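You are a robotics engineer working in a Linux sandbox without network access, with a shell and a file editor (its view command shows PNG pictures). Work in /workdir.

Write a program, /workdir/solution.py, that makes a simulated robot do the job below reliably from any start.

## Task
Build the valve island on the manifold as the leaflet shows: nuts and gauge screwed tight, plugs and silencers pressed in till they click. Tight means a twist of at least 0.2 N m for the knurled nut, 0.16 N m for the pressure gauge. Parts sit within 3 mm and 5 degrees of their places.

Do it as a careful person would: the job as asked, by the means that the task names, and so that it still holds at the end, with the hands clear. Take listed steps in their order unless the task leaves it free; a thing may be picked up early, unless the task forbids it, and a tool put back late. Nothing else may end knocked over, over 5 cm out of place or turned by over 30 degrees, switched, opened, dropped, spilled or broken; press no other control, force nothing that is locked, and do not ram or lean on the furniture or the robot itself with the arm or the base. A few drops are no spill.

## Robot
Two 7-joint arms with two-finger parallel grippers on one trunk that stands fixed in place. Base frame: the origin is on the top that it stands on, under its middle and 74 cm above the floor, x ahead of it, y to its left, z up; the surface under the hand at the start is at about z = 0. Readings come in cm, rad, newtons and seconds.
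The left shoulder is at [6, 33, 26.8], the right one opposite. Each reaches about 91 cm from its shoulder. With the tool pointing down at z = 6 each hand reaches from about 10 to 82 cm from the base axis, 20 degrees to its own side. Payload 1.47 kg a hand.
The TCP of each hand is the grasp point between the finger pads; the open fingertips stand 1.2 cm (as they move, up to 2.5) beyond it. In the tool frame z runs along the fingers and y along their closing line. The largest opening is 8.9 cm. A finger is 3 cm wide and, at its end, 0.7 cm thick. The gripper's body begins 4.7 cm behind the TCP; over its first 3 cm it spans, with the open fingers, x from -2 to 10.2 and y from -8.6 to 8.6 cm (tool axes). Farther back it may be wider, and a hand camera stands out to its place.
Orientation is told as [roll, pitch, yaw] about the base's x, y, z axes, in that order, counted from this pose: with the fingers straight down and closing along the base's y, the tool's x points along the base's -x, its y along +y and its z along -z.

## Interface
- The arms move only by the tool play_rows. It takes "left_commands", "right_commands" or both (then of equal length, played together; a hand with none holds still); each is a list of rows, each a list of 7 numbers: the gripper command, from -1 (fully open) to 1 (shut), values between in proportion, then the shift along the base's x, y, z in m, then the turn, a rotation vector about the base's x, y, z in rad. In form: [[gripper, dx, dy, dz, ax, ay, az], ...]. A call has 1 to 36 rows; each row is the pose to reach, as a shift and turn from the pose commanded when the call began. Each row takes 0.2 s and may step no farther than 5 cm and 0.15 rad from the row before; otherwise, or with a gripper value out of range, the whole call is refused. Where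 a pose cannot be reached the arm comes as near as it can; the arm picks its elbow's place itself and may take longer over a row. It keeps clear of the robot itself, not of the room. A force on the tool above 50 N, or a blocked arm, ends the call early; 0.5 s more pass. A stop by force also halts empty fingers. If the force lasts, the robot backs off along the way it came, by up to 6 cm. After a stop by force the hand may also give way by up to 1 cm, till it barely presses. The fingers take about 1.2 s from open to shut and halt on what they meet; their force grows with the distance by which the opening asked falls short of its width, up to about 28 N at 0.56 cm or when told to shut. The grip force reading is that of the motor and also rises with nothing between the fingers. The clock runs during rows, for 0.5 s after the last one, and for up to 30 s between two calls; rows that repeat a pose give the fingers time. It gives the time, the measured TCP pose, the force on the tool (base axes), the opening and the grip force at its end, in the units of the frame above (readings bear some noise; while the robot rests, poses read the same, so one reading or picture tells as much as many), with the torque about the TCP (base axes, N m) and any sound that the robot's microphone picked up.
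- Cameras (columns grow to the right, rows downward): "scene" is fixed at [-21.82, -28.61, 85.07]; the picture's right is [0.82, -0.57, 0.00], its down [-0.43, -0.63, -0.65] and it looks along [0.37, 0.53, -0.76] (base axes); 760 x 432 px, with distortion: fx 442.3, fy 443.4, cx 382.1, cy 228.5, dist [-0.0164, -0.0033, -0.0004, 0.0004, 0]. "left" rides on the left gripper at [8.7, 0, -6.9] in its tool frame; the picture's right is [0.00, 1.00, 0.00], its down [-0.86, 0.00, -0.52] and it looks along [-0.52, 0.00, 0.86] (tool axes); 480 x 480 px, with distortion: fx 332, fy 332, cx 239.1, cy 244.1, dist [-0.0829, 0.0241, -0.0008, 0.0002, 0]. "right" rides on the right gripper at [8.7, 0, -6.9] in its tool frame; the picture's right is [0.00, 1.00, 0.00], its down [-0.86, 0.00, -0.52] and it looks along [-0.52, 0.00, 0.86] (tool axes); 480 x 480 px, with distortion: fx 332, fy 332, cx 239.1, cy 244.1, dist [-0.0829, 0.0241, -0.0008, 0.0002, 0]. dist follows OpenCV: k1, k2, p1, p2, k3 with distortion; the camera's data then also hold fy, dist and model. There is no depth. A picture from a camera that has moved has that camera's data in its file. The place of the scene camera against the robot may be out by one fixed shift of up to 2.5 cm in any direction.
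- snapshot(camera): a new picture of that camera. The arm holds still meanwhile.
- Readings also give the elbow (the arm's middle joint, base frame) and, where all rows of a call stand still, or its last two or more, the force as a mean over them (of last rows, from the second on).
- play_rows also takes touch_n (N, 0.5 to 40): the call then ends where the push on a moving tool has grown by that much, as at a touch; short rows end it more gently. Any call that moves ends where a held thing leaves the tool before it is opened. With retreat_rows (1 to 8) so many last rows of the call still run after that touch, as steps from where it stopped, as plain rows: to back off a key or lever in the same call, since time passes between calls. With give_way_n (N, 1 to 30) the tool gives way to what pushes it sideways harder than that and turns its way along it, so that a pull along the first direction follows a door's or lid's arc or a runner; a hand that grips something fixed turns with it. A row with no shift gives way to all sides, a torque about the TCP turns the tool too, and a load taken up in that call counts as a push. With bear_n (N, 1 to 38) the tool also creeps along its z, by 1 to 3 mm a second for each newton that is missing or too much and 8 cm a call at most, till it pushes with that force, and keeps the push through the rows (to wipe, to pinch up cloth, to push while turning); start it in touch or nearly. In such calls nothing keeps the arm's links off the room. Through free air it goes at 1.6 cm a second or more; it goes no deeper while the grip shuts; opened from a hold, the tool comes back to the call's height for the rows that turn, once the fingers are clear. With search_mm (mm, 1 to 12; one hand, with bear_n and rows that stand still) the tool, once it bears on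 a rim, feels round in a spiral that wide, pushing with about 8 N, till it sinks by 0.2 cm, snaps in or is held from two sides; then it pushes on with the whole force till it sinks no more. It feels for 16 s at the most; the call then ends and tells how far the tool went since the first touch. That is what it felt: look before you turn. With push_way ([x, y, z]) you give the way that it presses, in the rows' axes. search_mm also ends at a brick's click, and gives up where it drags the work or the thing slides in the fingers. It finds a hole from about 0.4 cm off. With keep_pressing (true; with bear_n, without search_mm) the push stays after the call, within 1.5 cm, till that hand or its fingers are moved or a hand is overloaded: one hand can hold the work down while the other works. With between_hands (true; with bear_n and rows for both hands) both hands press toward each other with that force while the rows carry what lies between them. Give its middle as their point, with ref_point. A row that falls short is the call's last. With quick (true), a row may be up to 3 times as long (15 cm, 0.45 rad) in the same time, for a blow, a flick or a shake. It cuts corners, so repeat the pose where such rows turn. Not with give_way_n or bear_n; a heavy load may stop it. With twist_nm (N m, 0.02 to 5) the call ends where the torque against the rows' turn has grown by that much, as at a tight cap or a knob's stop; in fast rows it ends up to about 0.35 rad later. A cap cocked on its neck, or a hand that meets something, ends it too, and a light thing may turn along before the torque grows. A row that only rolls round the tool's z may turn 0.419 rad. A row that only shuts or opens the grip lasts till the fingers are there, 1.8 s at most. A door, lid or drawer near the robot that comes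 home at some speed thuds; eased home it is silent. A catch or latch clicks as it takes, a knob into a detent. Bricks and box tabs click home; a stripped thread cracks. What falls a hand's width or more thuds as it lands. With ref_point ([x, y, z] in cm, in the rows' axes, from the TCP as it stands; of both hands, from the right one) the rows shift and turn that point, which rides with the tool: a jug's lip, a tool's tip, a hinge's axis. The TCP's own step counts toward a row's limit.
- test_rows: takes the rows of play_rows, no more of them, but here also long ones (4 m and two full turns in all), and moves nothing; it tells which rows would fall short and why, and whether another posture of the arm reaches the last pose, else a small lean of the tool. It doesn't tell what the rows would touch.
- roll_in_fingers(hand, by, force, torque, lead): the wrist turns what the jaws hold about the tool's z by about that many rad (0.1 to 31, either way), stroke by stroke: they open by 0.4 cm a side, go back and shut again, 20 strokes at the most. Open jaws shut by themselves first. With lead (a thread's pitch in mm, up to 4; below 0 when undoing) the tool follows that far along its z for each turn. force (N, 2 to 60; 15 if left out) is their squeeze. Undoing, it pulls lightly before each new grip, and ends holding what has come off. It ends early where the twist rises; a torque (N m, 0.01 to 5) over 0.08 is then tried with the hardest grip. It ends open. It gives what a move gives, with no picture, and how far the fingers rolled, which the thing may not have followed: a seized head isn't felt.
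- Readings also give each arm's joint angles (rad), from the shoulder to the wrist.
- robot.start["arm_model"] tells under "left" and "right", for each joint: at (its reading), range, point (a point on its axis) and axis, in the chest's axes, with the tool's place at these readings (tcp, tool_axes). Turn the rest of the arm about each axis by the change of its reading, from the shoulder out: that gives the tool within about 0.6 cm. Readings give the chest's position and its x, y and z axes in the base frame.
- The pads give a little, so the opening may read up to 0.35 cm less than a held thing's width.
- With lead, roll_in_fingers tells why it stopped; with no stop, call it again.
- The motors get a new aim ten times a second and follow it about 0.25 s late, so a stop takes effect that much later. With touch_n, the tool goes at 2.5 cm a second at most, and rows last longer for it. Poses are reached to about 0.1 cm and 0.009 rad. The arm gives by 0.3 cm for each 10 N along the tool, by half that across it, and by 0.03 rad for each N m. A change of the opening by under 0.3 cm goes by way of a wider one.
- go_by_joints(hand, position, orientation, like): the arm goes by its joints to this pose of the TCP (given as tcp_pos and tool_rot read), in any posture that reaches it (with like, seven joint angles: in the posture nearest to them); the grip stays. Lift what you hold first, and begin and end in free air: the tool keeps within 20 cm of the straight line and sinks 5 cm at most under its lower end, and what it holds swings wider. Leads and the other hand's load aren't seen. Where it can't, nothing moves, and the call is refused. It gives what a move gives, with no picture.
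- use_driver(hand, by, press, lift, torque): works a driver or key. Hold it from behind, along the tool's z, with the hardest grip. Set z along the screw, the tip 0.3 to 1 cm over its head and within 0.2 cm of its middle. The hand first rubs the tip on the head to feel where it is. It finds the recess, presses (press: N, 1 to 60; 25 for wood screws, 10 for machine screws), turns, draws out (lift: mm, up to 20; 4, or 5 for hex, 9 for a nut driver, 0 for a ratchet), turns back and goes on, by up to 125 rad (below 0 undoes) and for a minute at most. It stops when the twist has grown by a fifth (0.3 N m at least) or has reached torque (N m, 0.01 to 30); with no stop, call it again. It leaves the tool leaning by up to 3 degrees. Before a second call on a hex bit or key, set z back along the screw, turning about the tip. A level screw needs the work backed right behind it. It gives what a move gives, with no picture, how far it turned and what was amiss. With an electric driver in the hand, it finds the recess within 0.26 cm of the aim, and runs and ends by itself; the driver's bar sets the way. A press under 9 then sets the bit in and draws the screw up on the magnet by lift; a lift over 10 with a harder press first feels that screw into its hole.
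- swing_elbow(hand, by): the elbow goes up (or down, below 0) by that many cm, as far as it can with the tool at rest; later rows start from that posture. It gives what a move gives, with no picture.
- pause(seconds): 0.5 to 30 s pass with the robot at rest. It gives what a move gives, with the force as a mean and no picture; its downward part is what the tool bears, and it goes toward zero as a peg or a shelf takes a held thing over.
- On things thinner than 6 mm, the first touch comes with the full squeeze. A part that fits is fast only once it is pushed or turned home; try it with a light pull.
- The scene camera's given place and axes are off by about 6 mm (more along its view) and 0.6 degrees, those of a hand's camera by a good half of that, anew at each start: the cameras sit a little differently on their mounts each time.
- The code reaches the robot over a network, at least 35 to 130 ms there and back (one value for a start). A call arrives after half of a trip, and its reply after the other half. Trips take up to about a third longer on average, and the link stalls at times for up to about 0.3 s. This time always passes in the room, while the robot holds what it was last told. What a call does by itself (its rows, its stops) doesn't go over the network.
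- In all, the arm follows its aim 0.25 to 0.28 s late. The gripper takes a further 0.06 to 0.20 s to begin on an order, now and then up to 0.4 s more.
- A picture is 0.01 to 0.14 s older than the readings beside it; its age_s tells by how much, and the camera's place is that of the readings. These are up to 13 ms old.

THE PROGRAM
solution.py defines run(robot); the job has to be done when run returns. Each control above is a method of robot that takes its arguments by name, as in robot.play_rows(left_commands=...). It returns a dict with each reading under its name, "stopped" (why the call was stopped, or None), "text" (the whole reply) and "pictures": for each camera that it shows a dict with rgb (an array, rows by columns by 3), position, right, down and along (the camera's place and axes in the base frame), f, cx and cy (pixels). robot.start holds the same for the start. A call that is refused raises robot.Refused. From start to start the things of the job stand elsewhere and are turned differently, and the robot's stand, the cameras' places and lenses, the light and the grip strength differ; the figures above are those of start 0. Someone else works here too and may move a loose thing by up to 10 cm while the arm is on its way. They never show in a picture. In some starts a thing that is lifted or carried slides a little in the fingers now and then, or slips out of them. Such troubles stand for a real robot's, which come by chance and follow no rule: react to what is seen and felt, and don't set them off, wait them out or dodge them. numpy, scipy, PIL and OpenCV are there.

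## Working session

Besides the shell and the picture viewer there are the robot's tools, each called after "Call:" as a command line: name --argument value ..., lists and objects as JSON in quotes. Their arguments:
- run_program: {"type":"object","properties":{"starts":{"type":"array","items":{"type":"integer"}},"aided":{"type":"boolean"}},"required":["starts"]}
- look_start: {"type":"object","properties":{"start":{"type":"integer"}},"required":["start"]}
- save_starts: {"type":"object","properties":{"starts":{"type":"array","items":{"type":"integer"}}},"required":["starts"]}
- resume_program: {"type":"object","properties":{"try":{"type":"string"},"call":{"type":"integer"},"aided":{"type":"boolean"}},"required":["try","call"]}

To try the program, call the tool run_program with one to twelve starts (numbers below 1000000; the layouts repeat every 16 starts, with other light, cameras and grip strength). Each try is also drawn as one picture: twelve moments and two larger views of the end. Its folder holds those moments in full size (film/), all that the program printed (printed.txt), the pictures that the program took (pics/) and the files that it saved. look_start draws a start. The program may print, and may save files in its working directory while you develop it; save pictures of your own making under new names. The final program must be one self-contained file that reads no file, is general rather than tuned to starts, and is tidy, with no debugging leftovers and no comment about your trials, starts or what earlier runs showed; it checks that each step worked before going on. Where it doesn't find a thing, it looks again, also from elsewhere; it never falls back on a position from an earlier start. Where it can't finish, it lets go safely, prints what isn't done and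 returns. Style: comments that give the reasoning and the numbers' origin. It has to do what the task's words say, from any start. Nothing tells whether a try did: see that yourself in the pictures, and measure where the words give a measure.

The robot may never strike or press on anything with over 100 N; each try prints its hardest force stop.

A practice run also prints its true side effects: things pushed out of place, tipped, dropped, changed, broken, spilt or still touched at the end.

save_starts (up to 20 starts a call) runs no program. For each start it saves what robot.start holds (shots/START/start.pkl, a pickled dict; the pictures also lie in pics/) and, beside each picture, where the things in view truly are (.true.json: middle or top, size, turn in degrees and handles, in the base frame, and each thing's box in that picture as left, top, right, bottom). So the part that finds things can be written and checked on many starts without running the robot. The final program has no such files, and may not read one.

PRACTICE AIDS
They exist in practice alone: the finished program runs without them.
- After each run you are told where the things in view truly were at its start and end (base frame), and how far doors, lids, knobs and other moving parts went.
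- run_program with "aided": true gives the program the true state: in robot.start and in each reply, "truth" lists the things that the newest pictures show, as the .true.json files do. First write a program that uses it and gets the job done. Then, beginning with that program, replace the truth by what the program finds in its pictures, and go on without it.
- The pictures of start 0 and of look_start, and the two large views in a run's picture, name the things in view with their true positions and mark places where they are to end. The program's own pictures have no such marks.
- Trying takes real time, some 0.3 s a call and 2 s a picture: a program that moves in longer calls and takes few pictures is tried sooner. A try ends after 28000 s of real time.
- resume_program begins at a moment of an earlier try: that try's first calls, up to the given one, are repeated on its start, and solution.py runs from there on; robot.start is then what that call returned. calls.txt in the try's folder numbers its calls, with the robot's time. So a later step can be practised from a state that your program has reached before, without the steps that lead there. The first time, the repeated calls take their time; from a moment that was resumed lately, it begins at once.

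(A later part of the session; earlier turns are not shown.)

```bash
cd /workdir; awk '$1>=326 && $1<=345' runs/018_start13/log.txt | cut -c1-330; echo; awk '$1>=183' runs/018_start0/log.txt | cut -c1-330 | head -30; grep -h "TROUBLE" runs/018_start{3,9}/log.txt | cut -c1-200
```

```text
 326.7      l rows2  [32.05, 21.22, 17.46] err [-0.09  0.01 -0.05] F [0.1, 0.6, -0.7] Tz 0.01 op 3.56 0.10 q3,7 0.02 0.41  
 326.7    picture 33 left seated
 326.7    SEATED coil of station 3 support 0.87 [-0.06  0.01 -0.06] [-0.    0.01  0.  ] TRUTH off [ 0.    0.01 -0.03] dyaw -0.0 tilt 0.0/0
 326.7 SEAT coil of station 4
 326.7    plan coil [19.35 30.29  1.38] tilt 0 sharp 12 direct left cost 6.1 w2.8 4.5 at [19.82 32.11  3.08] lean 0 open 4.0 q [-0.68 -0.54  0.5   2.85 -2.79 -0.81  0.84] | 0.4 at [29.32 15.61  8.88] lean 0 open 3.6 q [ 0.64 -0.57  0.    2.72 -0.    1.    0.64]
 329.4      l go dq 0.01 [32.01, 21.22, 39.43] err [-0.03 -0.02 -0.  ] F [1.0, -0.1, 0.0] Tz -0.01 op 3.56 0.00 q3,7 0.03 0.41  
 331.7      l go dq 0.01 [53.47, 30.36, 41.14] err [-0.02 -0.02 -0.02] F [-0.1, -0.4, 0.3] Tz 0.03 op 3.56 0.10 q3,7 0.26 0.62  
 331.7 TROUBLE the left arm was refused its way: it found no way there; nothing moved
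 331.7    plan coil [19.35 30.29  1.38] tilt 0 sharp 12 direct left cost 6.3 w2.8 4.4 at [18.65 27.57  3.08] lean 0 open 4.0 q [-0.34 -0.54  0.5   2.85 -2.79 -0.81  1.17] | 0.7 at [34.01 15.61  8.88] lean 0 open 3.6 q [ 0.56 -0.41  0.    2.6  -0.    0.95  0.56]
 331.7 TROUBLE the left arm was refused its way: it found no way there; nothing moved
 331.7    plan coil [19.35 30.29  1.38] tilt 0 sharp 12 direct left cost 6.8 w2.8 4.9 at [19.82 32.11  3.08] lean 0 open 4.0 q [ 0.81 -0.54 -0.5   2.85  2.8  -0.81  1.93] | 0.7 at [29.32 15.61  8.88] lean 0 open 3.6 q [ 0.64 -0.57  0.    2.72 -0.    1.    0.64]
 336.8      l go dq 0.16 [53.42, 30.91, 39.51] err [-0.01  0.01 -0.  ] F [-0.6, -0.5, 0.2] Tz -0.01 op 3.56 0.10 q3,7 -0.14 1.41  
 336.8 TROUBLE the left arm was refused its way: it found no way there; nothing moved
 336.8    plan coil [19.35 30.29  1.38] tilt 0 sharp 12 direct left cost 6.9 w2.8 2.1 at [18.22 25.86  3.4 ] lean 45 open 4.0 q [ 1.32 -0.22  0.    2.78 -0.36  1.32 -0.28] | 2.4 at [35.77 15.61  9.2 ] lean 45 open 3.6 q [0.33 0.35 0.   1.83 0.23 1.71 0.27]
 339.5      l go dq 0.02 [32.26, 7.03, 15.51] err [-0.02  0.04 -0.02] F [0.0, -0.1, 0.3] Tz 0.03 op 3.56 0.00 q3,7 -0.06 0.55  
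 341.2      l go dq 0.04 [17.02, 21.06, 9.57] err [ 0.03 -0.01  0.02] F [-0.2, 0.1, 0.0] Tz 0.00 op 3.56 0.00 q3,7 0.04 -0.28  
 342.2      l rows2  [17.02, 21.06, 9.56] err [ 0.03 -0.01  0.01] F [0.4, -0.7, 0.2] Tz 0.01 op 3.97 0.10 q3,7 0.04 -0.28  
 342.2    picture 34 left hover
 342.2    seen True sharp 16 TRUTH off [-0.04  0.06 -0.02] dyaw -0.3 tilt 0.0/0
 342.2    plan coil [19.36 30.36  1.38] tilt 0 sharp 16 direct left cost 6.4 w2.8 1.7 at [18.23 25.93  3.4 ] lean 45 open 4.0 q [ 1.32 -0.22  0.    2.78 -0.36  1.32 -0.28] | 2.4 at [35.77 15.61  9.2 ] lean 45 open 3.6 q [0.33 0.35 0.   1.83 0.23 1.71 0.27]
 344.1      l rows1  [16.94, 21.14, 9.57] err [-0.06  0.01  0.02] F [-0.6, 0.8, 0.3] Tz 0.02 op 3.97 0.00 q3,7 0.04 -0.28  

 183.7      l rows2  [10.83, 47.88, 11.3] err [-0.02 -0.04 -0.  ] F [0.2, 0.4, 0.4] Tz -0.01 op 3.74 0.10 q3,7 -0.50 2.33  
 183.7    picture 18 left hover
 183.7    gone coil [ 1.02 41.67  1.38] -4.00 1.00 None
 183.7    new gold valve [13.25 71.24  1.7 ]  ] yaw -131.1 tilt 0.0 [3.24 1.   0.9 ] 11.81
 183.7    seen True sharp 16 TRUTH off [ 0.05  0.01 -0.1 ] dyaw -0.1 tilt 0.0/0
 183.7    plan blue valve [ 6.85 52.11  1.7 ] tilt 0 sharp 16 direct left cost 7.6 w2.6 4.5 at [ 9.57 49.29  3.34] lean 15 open 3.8 q [-0.03 -0.51 -0.5   2.9   2.5  -0.89  2.33] | 1.5 at [24.69 32.39  6.14] lean 15 open 3.4 q [ 0.02 -0.71  0.    2.76  0.01  1.35  0.02]
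 186.6      l rows1  [10.81, 48.01, 11.3] err [-0.02  0.03 -0.  ] F [0.2, -0.3, 0.3] Tz -0.02 op 3.74 0.10 q3,7 -0.50 2.33  
 190.0      l rows14 {'touch_n': 6} [9.61, 49.33, 4.48] err [ 0.04  0.04 -0.06] F [-0.8, -0.1, -0.1] Tz 0.03 op 3.74 0.10 q3,7 -0.56 2.45  
 191.6      l rows5 {'touch_n': 6} [9.58, 49.31, 3.34] err [ 0.01  0.02 -0.  ] F [0.5, 1.4, 0.3] Tz 0.03 op 3.74 0.00 q3,7 -0.54 2.51  
 193.2      l rows2  [9.59, 49.32, 3.34] err [ 0.02  0.03 -0.  ] F [0.2, 0.8, 0.2] Tz 0.01 op 2.58 27.40 q3,7 -0.54 2.51  
 194.2      l rows2  [9.55, 49.23, 4.56] err [-0.02 -0.06  0.02] F [0.9, 0.6, -0.8] Tz -0.03 op 2.58 28.10 q3,7 -0.56 2.45  
 195.4      l rows3  [10.86, 47.91, 11.49] err [ 0.03 -0.07  0.19] F [0.3, -0.2, -2.0] Tz 0.02 op 2.58 27.60 q3,7 -0.50 2.34  
 195.4    plan blue valve [ 6.85 52.11  1.7 ] tilt 0 sharp 16 direct left cost 1.5 w2.6 1.5 at [24.67 32.39  6.14] lean 15 open 3.4 q [ 0.02 -0.72  0.    2.77  0.01  1.35  0.02]
 195.4 TROUBLE the left arm was refused its way: it found no way there; nothing moved
 195.4    plan blue valve [ 6.85 52.11  1.7 ] tilt 0 sharp 16 direct left cost 2.6 w2.6 2.6 at [24.67 32.39  6.14] lean 15 open 3.4 q [ 0.7  -0.87 -0.6   2.75 -0.36  1.44  0.44]
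 195.4 TROUBLE the left arm was refused its way: it found no way there; nothing moved
 195.4    plan blue valve [ 6.85 52.11  1.7 ] tilt 0 sharp 16 direct left cost 2.6 w2.6 2.6 at [24.67 32.39  6.14] lean 15 open 3.4 q [-0.65 -0.87  0.6   2.75  0.37  1.44 -0.39]
 195.4 TROUBLE the left arm was refused its way: it found no way there; nothing moved
 195.4    plan blue valve [ 6.85 52.11  1.7 ] tilt 0 sharp 16 direct left cost 6.5 w2.6 6.5 at [24.67 32.39  6.14] lean 15 open 3.4 q [ 0.02 -0.72  0.    2.77  0.01  1.35  0.02]
 195.4 TROUBLE the left arm was refused its way: it found no way there; nothing moved
 195.4    plan blue valve [ 6.85 52.11  1.7 ] tilt 0 sharp 16 direct left cost 7.6 w2.6 7.6 at [24.67 32.39  6.14] lean 15 open 3.4 q [ 0.7  -0.87 -0.6   2.75 -0.36  1.44  0.44]
 195.4 TROUBLE the left arm was refused its way: it found no way there; nothing moved
 195.4    plan blue valve [ 6.85 52.11  1.7 ] tilt 0 sharp 16 direct left cost 7.6 w2.6 7.6 at [24.67 32.39  6.14] lean 15 open 3.4 q [-0.65 -0.87  0.6   2.75  0.37  1.44 -0.39]
 195.4 TROUBLE the left arm was refused its way: it found no way there; nothing moved
 195.4    plan blue valve [ 6.85 52.11  1.7 ] tilt 0 sharp 16 RESTAGE left cost 11.0 w2.6 2.0 at [ 48.   -16.09   3.34] lean 15 open 3.4 q [0.8  0.54 0.   1.7  0.27 0.73 2.18]
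 198.6      l go dq 0.08 [39.32, 55.9, 23.19] err [0.01 0.04 0.  ] F [0.4, -0.2, -2.5] Tz -0.02 op 2.58 27.80 q3,7 -0.39 2.23  
 198.6 TROUBLE the left arm was refused its way: it found no way there; nothing moved
 198.6    plan blue valve [ 6.85 52.11  1.7 ] tilt 0 sharp 16 RESTAGE left cost 11.0 w2.6 2.0 at [ 44.09 -20.     3.34] lean 15 open 3.4 q [ 1.03  0.61  0.    1.58 -0.3   0.84 -1.92]
 198.6 TROUBLE the left arm was refused its way: it found no way there; nothing moved
 198.6    plan blue valve [ 6.85 52.11  1.7 ] tilt 0 sharp 16 RESTAGE left cost 11.0 w2.6 2.0 at [ 50.77 -17.23   3.34] lean 15 open 3.4 q [0.73 0.84 0.   1.15 0.28 1.18 1.41]
 109.1 TROUBLE the fingers shut to 0.0 cm on the blue valve
 167.0 TROUBLE the blue valve of station 1 sticks 0.3 cm above its place
 208.7 TROUBLE the blue valve of station 1 sticks 0.3 cm above its place
 373.4 TROUBLE the gold valve of station 3 finds no way in
 480.2 TROUBLE the coil of station 1 sticks 0.3 cm above its place
 554.7 TROUBLE the coil of station 1 finds no way in
 584.8 TROUBLE the coil of station 1 sticks 0.3 cm above its place
 611.6 TROUBLE the coil of station 1 sticks 0.2 cm above its place
 638.0 TROUBLE the coil of station 1 sticks 0.2 cm above its place
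 670.4 TROUBLE the coil of station 1 sticks 0.2 cm above its place
 697.0 TROUBLE the coil of station 1 sticks 0.2 cm above its place
 726.0 TROUBLE the coil of station 1 sticks 0.2 cm above its place
 755.7 TROUBLE the coil of station 1 sticks 0.2 cm above its place
 782.4 TROUBLE the coil of station 1 sticks 0.2 cm above its place
 810.1 TROUBLE the coil of station 1 sticks 0.2 cm above its place
 882.6 TROUBLE the coil of station 1 finds no way in
 950.8 TROUBLE the coil of station 1 finds no way in
 180.4 TROUBLE the fingers shut to 0.0 cm on the gold valve
 280.9 TROUBLE something is in the way over the place of the coil of station 1
 284.9 TROUBLE something is in the way over the place of the coil of station 1
 289.8 TROUBLE something is in the way over the place of the coil of station 1
 294.7 TROUBLE something is in the way over the place of the coil of station 1
 299.4 TROUBLE something is in the way over the place of the coil of station 1
 304.3 TROUBLE something is in the way over the place of the coil of station 1
 309.1 TROUBLE something is in the way over the place of the coil of station 1
 314.1 TROUBLE something is in the way over the place of the coil of station 1
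 319.2 TROUBLE something is in the way over the place of the coil of station 1
 324.1 TROUBLE something is in the way over the place of the coil of station 1
 329.0 TROUBLE something is in the way over the place of the coil of station 1
 410.0 TROUBLE the coil of station 1 sticks 2.9 cm above its place
 472.1 TROUBLE the coil of station 1 sticks 0.3 cm above its place
```

```bash
cd /workdir; awk '$1>=1574 && $1<=1640' runs/018_start13/log.txt | cut -c1-190; awk '$1>=1750' runs/018_start13/log.txt | cut -c1-190
```

```text
1574.5      r go dq 0.04 [31.0, 8.97, 11.62] err [-0.   -0.05 -0.04] F [0.4, 0.6, -0.8] Tz 0.03 op 4.18 26.80 q3,7 0.04 -0.14  
1574.5    picture 76 right hold
1574.5    hold gauge support 0.24 change [-0.   -0.    0.01] [0.   0.01 0.  ]  
1577.7      r rows9 {'touch_n': 8} [30.99, 9.04, 7.41] err [-0.01  0.01 -0.  ] F [-0.6, 0.1, -0.8] Tz 0.02 op 4.18 27.20 q3,7 0.04 -0.13  
1579.7      r rows11 {'touch_n': 4} [31.01, 9.04, 6.92] err [0.01 0.01 0.  ] F [-0.3, 0.2, -0.5] Tz 0.01 op 4.18 26.60 q3,7 0.04 -0.13 stopped in row 7 (right hand): the force on the tool ch
1579.7       height 0.96 
1580.5      r rows1  [30.99, 9.0, 7.46] err [-0.01 -0.03  0.05] F [-0.5, 0.1, -1.0] Tz 0.01 op 4.18 26.40 q3,7 0.04 -0.13  
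1581.3      r rows1 {'touch_n': 8} [31.19, 9.04, 7.43] err [-0.01  0.01  0.02] F [-0.5, -0.2, 0.0] Tz -0.01 op 4.18 25.70 q3,7 0.04 -0.14  
1583.1      r rows11 {'touch_n': 4} [31.21, 9.07, 7.06] err [0.01 0.04 0.  ] F [0.5, -0.2, -0.2] Tz 0.03 op 4.18 26.00 q3,7 0.04 -0.13 stopped in row 6 (right hand): the force on the tool ch
1583.1       height 1.10 
1583.8      r rows1  [31.15, 9.0, 7.41] err [-0.05 -0.03 -0.  ] F [-0.1, 0.4, 0.0] Tz -0.03 op 4.18 26.70 q3,7 0.04 -0.13  
1584.6      r rows1 {'touch_n': 8} [31.08, 9.26, 7.45] err [-0.02  0.06  0.04] F [-0.2, 0.0, -1.4] Tz 0.00 op 4.18 26.20 q3,7 0.04 -0.13  
1585.6      r rows2  [31.03, 9.15, 7.38] err [-0.09 -0.01 -0.  ] F [-0.2, 0.4, -1.1] Tz -0.01 op 4.18 26.50 q3,7 0.04 -0.13  
1586.6      r rows2  [31.19, 9.18, 7.38] err [ 0.01 -0.02 -0.02] F [0.5, -1.1, -0.8] Tz -0.02 op 4.18 26.10 q3,7 0.04 -0.13  
1587.6      r rows2  [31.12, 9.24, 7.43] err [0.01 0.03 0.  ] F [-0.2, 0.3, -1.7] Tz -0.01 op 4.18 26.40 q3,7 0.04 -0.12  
1589.5      r rows11 {'touch_n': 4} [31.1, 9.26, 7.06] err [-0.01  0.05  0.  ] F [-0.4, -0.2, 0.1] Tz -0.01 op 4.18 26.20 q3,7 0.04 -0.12 stopped in row 6 (right hand): the force on the tool
1589.5       height 1.10 
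1590.2      r rows1  [31.08, 9.21, 7.44] err [-0.03 -0.    0.03] F [0.2, 0.5, -0.4] Tz 0.01 op 4.18 26.60 q3,7 0.04 -0.12  
1591.0      r rows1 {'touch_n': 8} [30.9, 9.21, 7.42] err [-0.    0.01  0.01] F [0.7, 0.3, -0.4] Tz -0.01 op 4.18 26.60 q3,7 0.05 -0.13  
1592.8      r rows11 {'touch_n': 4} [30.92, 9.23, 7.06] err [0.02 0.03 0.  ] F [-0.5, 0.4, 0.5] Tz 0.00 op 4.18 26.10 q3,7 0.05 -0.13 stopped in row 6 (right hand): the force on the tool cha
1592.8       height 1.10 
1593.6      r rows1  [30.89, 9.18, 7.44] err [-0.01 -0.02  0.03] F [0.4, 0.1, -1.1] Tz -0.03 op 4.18 26.20 q3,7 0.05 -0.13  
1594.4      r rows1 {'touch_n': 8} [30.74, 9.04, 7.41] err [-0.06  0.01 -0.  ] F [0.1, -0.5, 0.5] Tz -0.01 op 4.18 26.60 q3,7 0.05 -0.13  
1595.4      r rows2  [30.85, 8.97, 7.4] err [-0.   -0.05 -0.01] F [0.3, -0.6, -1.2] Tz 0.00 op 4.18 26.20 q3,7 0.05 -0.13  
1596.5      r rows2  [30.75, 9.04, 7.36] err [-0.07 -0.02 -0.06] F [0.6, -0.3, -0.9] Tz -0.02 op 4.18 26.20 q3,7 0.05 -0.13  
1598.2      r rows10 {'touch_n': 4} [30.78, 9.1, 7.05] err [-0.04  0.04  0.  ] F [-0.6, -0.7, 0.4] Tz -0.01 op 4.18 26.60 q3,7 0.05 -0.12 stopped in row 6 (right hand): the force on the tool
1598.2       height 1.09 
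1599.0      r rows1  [30.76, 9.11, 7.33] err [-0.06  0.05 -0.08] F [-0.5, 0.3, 0.0] Tz -0.02 op 4.18 26.30 q3,7 0.05 -0.12  
1599.8      r rows1 {'touch_n': 8} [30.92, 8.88, 7.37] err [ 0.02  0.03 -0.04] F [0.6, 0.0, -0.7] Tz 0.00 op 4.18 26.20 q3,7 0.05 -0.13  
1602.3      r rows11 {'touch_n': 4} [30.96, 8.94, 6.56] err [0.06 0.09 0.  ] F [2.3, 2.1, 0.1] Tz -0.03 op 4.18 26.20 q3,7 0.05 -0.13 stopped in row 10 (right hand): the force on the tool ch
1602.3       height 0.60 
1603.3      r rows2 {'twist_nm': 0.2} [30.94, 8.95, 6.56] err [0.07 0.07 0.1 ] F [2.5, 1.2, 1.9] Tz 0.03 op 4.18 26.00 q3,7 0.02 0.12  
1604.7      r rows2  [30.78, 8.9, 6.46] err [-0.09  0.02  0.  ] F [0.0, -0.2, 0.4] Tz -0.01 op 4.95 0.10 q3,7 0.02 0.12  
1605.7      r rows2  [30.8, 8.9, 7.64] err [-0.07  0.02 -0.02] F [-1.2, -0.7, -0.6] Tz -0.01 op 4.95 0.00 q3,7 0.02 0.12  
1606.7      r rows2  [30.96, 9.0, 11.67] err [-0.04 -0.02  0.01] F [0.1, 1.0, 0.5] Tz 0.01 op 4.95 0.10 q3,7 0.03 0.11  
1606.7    upright right cost 4.12 span 6 [ 1.03  0.18  0.    2.11 -0.    0.86 -1.13]
1609.1      r go dq 0.08 [30.98, 9.05, 13.47] err [-0.02  0.04  0.  ] F [-1.4, 1.0, -0.4] Tz 0.02 op 4.95 0.00 q3,7 0.08 -1.11  
1610.6      r rows2  [30.97, 9.04, 13.44] err [-0.03  0.03 -0.03] F [-1.1, -0.2, 0.6] Tz 0.03 op 5.07 0.00 q3,7 0.07 -1.11  
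1614.2      r rows15 {'touch_n': 6} [30.97, 8.95, 5.94] err [-0.03 -0.06 -0.03] F [-0.4, 0.3, 0.5] Tz 0.01 op 5.07 0.00 q3,7 0.04 -1.11  
1615.2      r rows2  [31.03, 9.03, 6.01] err [ 0.01 -0.03  0.02] F [-0.3, -0.1, 0.6] Tz 0.00 op 5.07 0.00 q3,7 0.04 -1.11  
1616.6      r rows2  [31.0, 9.01, 6.02] err [-0.02 -0.05  0.03] F [-0.8, -0.8, 0.4] Tz -0.04 op 4.19 27.20 q3,7 0.04 -1.11  
1618.8      r rows8 {'twist_nm': 0.13} [31.01, 9.01, 5.99] err [-0.01 -0.05  0.03] F [0.6, 1.5, 0.4] Tz -0.03 op 4.19 26.80 q3,7 -0.11 -0.01  
1620.0      r rows2  [31.01, 9.0, 5.99] err [-0.01 -0.06  0.03] F [0.3, -0.2, -1.1] Tz 0.03 op 5.10 0.00 q3,7 -0.11 -0.01  
1621.6      r rows5  [31.02, 9.0, 5.97] err [ 0.   -0.06 -0.02] F [1.0, 0.8, -0.3] Tz -0.02 op 5.10 0.10 q3,7 0.03 -1.11  
1623.5      r rows2  [31.01, 9.0, 5.98] err [-0.01 -0.06 -0.01] F [-0.4, -0.1, -0.6] Tz 0.01 op 4.18 27.20 q3,7 0.03 -1.11  
1625.7      r rows8 {'twist_nm': 0.13} [30.99, 9.02, 5.96] err [-0.03 -0.04  0.  ] F [-2.6, -3.3, 1.2] Tz 0.04 op 4.18 27.40 q3,7 -0.12 -0.01  
1627.4      r rows2  [31.05, 9.1, 5.95] err [ 0.03  0.04 -0.01] F [-0.6, 1.0, 0.6] Tz -0.02 op 5.11 0.10 q3,7 -0.12 -0.01  
1629.0      r rows5  [31.0, 9.06, 6.01] err [-0.02  0.    0.02] F [-0.9, 0.9, 0.0] Tz -0.02 op 5.11 0.00 q3,7 0.04 -1.10  
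1630.6      r rows2  [30.97, 9.06, 6.03] err [-0.05  0.    0.04] F [-0.3, -0.7, 0.1] Tz -0.01 op 4.15 27.20 q3,7 0.04 -1.10  
1632.8      r rows8 {'twist_nm': 0.13} [31.02, 9.06, 6.0] err [0.   0.   0.04] F [0.9, -0.3, 0.3] Tz -0.01 op 4.15 27.00 q3,7 -0.11 -0.00  
1634.0      r rows2  [31.02, 9.06, 5.99] err [0.   0.   0.03] F [-0.3, -0.3, -0.7] Tz 0.03 op 5.10 0.00 q3,7 -0.11 -0.00  
1635.6      r rows5  [31.06, 9.03, 5.97] err [ 0.04 -0.03 -0.02] F [0.3, -0.1, -0.3] Tz 0.00 op 5.10 0.10 q3,7 0.06 -1.11  
1637.2      r rows2  [31.0, 9.01, 5.99] err [-0.02 -0.05 -0.  ] F [-2.3, -2.1, 0.8] Tz -0.07 op 4.14 27.30 q3,7 0.06 -1.11  
1639.4      r rows8 {'twist_nm': 0.13} [31.0, 9.01, 5.96] err [-0.02 -0.05  0.  ] F [-0.3, -0.4, -0.4] Tz -0.05 op 4.14 26.90 q3,7 -0.14 -0.02  
1750.2      r rows5  [31.03, 9.09, 6.0] err [0.01 0.03 0.01] F [0.4, 0.1, -0.3] Tz -0.04 op 5.15 0.00 q3,7 0.10 -1.08  
1751.7      r rows2  [31.01, 9.05, 6.0] err [-0.01 -0.01  0.01] F [-0.2, 0.7, -0.1] Tz 0.01 op 4.20 27.10 q3,7 0.10 -1.09  
1753.9      r rows8 {'twist_nm': 0.13} [31.03, 9.04, 5.97] err [ 0.01 -0.02  0.01] F [-0.1, -0.2, 0.5] Tz 0.01 op 4.20 26.90 q3,7 -0.10 -0.00  
1755.1      r rows2  [31.03, 9.04, 5.96] err [ 0.01 -0.02  0.  ] F [0.2, -0.4, 0.9] Tz 0.04 op 5.09 0.10 q3,7 -0.10 -0.00  
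1756.7      r rows5  [31.04, 9.1, 5.95] err [ 0.02  0.04 -0.04] F [0.5, 1.3, -0.5] Tz -0.01 op 5.09 0.20 q3,7 0.11 -1.08  
1758.3      r rows2  [30.99, 9.07, 5.96] err [-0.03  0.01 -0.03] F [-0.6, 0.4, -0.1] Tz -0.04 op 4.19 27.00 q3,7 0.11 -1.08  
1759.5      r rows8 {'twist_nm': 0.13} [31.0, 9.08, 5.95] err [0. 0. 0.] F [0.3, 0.5, -0.7] Tz -0.18 op 4.19 27.10 q3,7 0.08 -0.90 stopped in row 4 (right hand): the torque grew by the amoun
1761.5      r rows3  [31.0, 9.08, 5.95] err [-0.02  0.02 -0.03] F [0.0, 1.0, 0.0] Tz 0.21 op 4.19 27.00 q3,7 0.08 -0.86  
1762.7      r rows3  [31.0, 9.08, 5.95] err [-0.02  0.02 -0.03] F [0.4, -0.5, -0.9] Tz 0.21 op 4.19 27.00 q3,7 0.07 -0.82  
1763.8      r rows3  [31.0, 9.08, 5.95] err [-0.02  0.02 -0.03] F [0.4, 0.0, -0.4] Tz 0.22 op 4.19 26.80 q3,7 0.07 -0.77  
1765.0      r rows3  [31.01, 9.08, 5.95] err [-0.01  0.02 -0.03] F [2.3, 1.4, -2.8] Tz 0.32 op 4.19 27.30 q3,7 0.06 -0.72  
1765.0    twists [0.21 0.21 0.22 0.32] most 0.27 turned 24.76
1767.0      r rows2  [31.0, 9.08, 6.03] err [-0.02  0.02  0.05] F [-0.2, -0.7, -0.9] Tz 0.00 op 5.07 0.00 q3,7 0.06 -0.72  
1768.2      r rows3  [30.98, 9.03, 9.53] err [-0.04 -0.03  0.06] F [0.2, -0.3, 0.0] Tz -0.01 op 5.07 0.10 q3,7 0.07 -0.72  
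1769.2      r rows2  [30.94, 8.9, 13.42] err [-0.06 -0.11 -0.05] F [0.5, -0.5, -0.9] Tz 0.01 op 5.07 0.00 q3,7 0.07 -0.73  
1769.2    picture 77 right seated
1769.2    SEATED gauge support 0.66 [-0.22 -0.04 -0.11] [ 0.06 -0.   -0.  ] 
1772.1      r go dq 0.03 [49.5, -32.91, 42.22] err [ 0.07  0.06 -0.  ] F [0.0, -0.4, -0.1] Tz 0.00 op 5.07 0.00 q3,7 -0.02 0.00  
1774.3      r go dq 0.00 [33.95, -32.98, 40.78] err [ 0.03 -0.   -0.04] F [0.4, 0.5, 0.0] Tz 0.01 op 5.07 0.00 q3,7 0.00 0.00  
```

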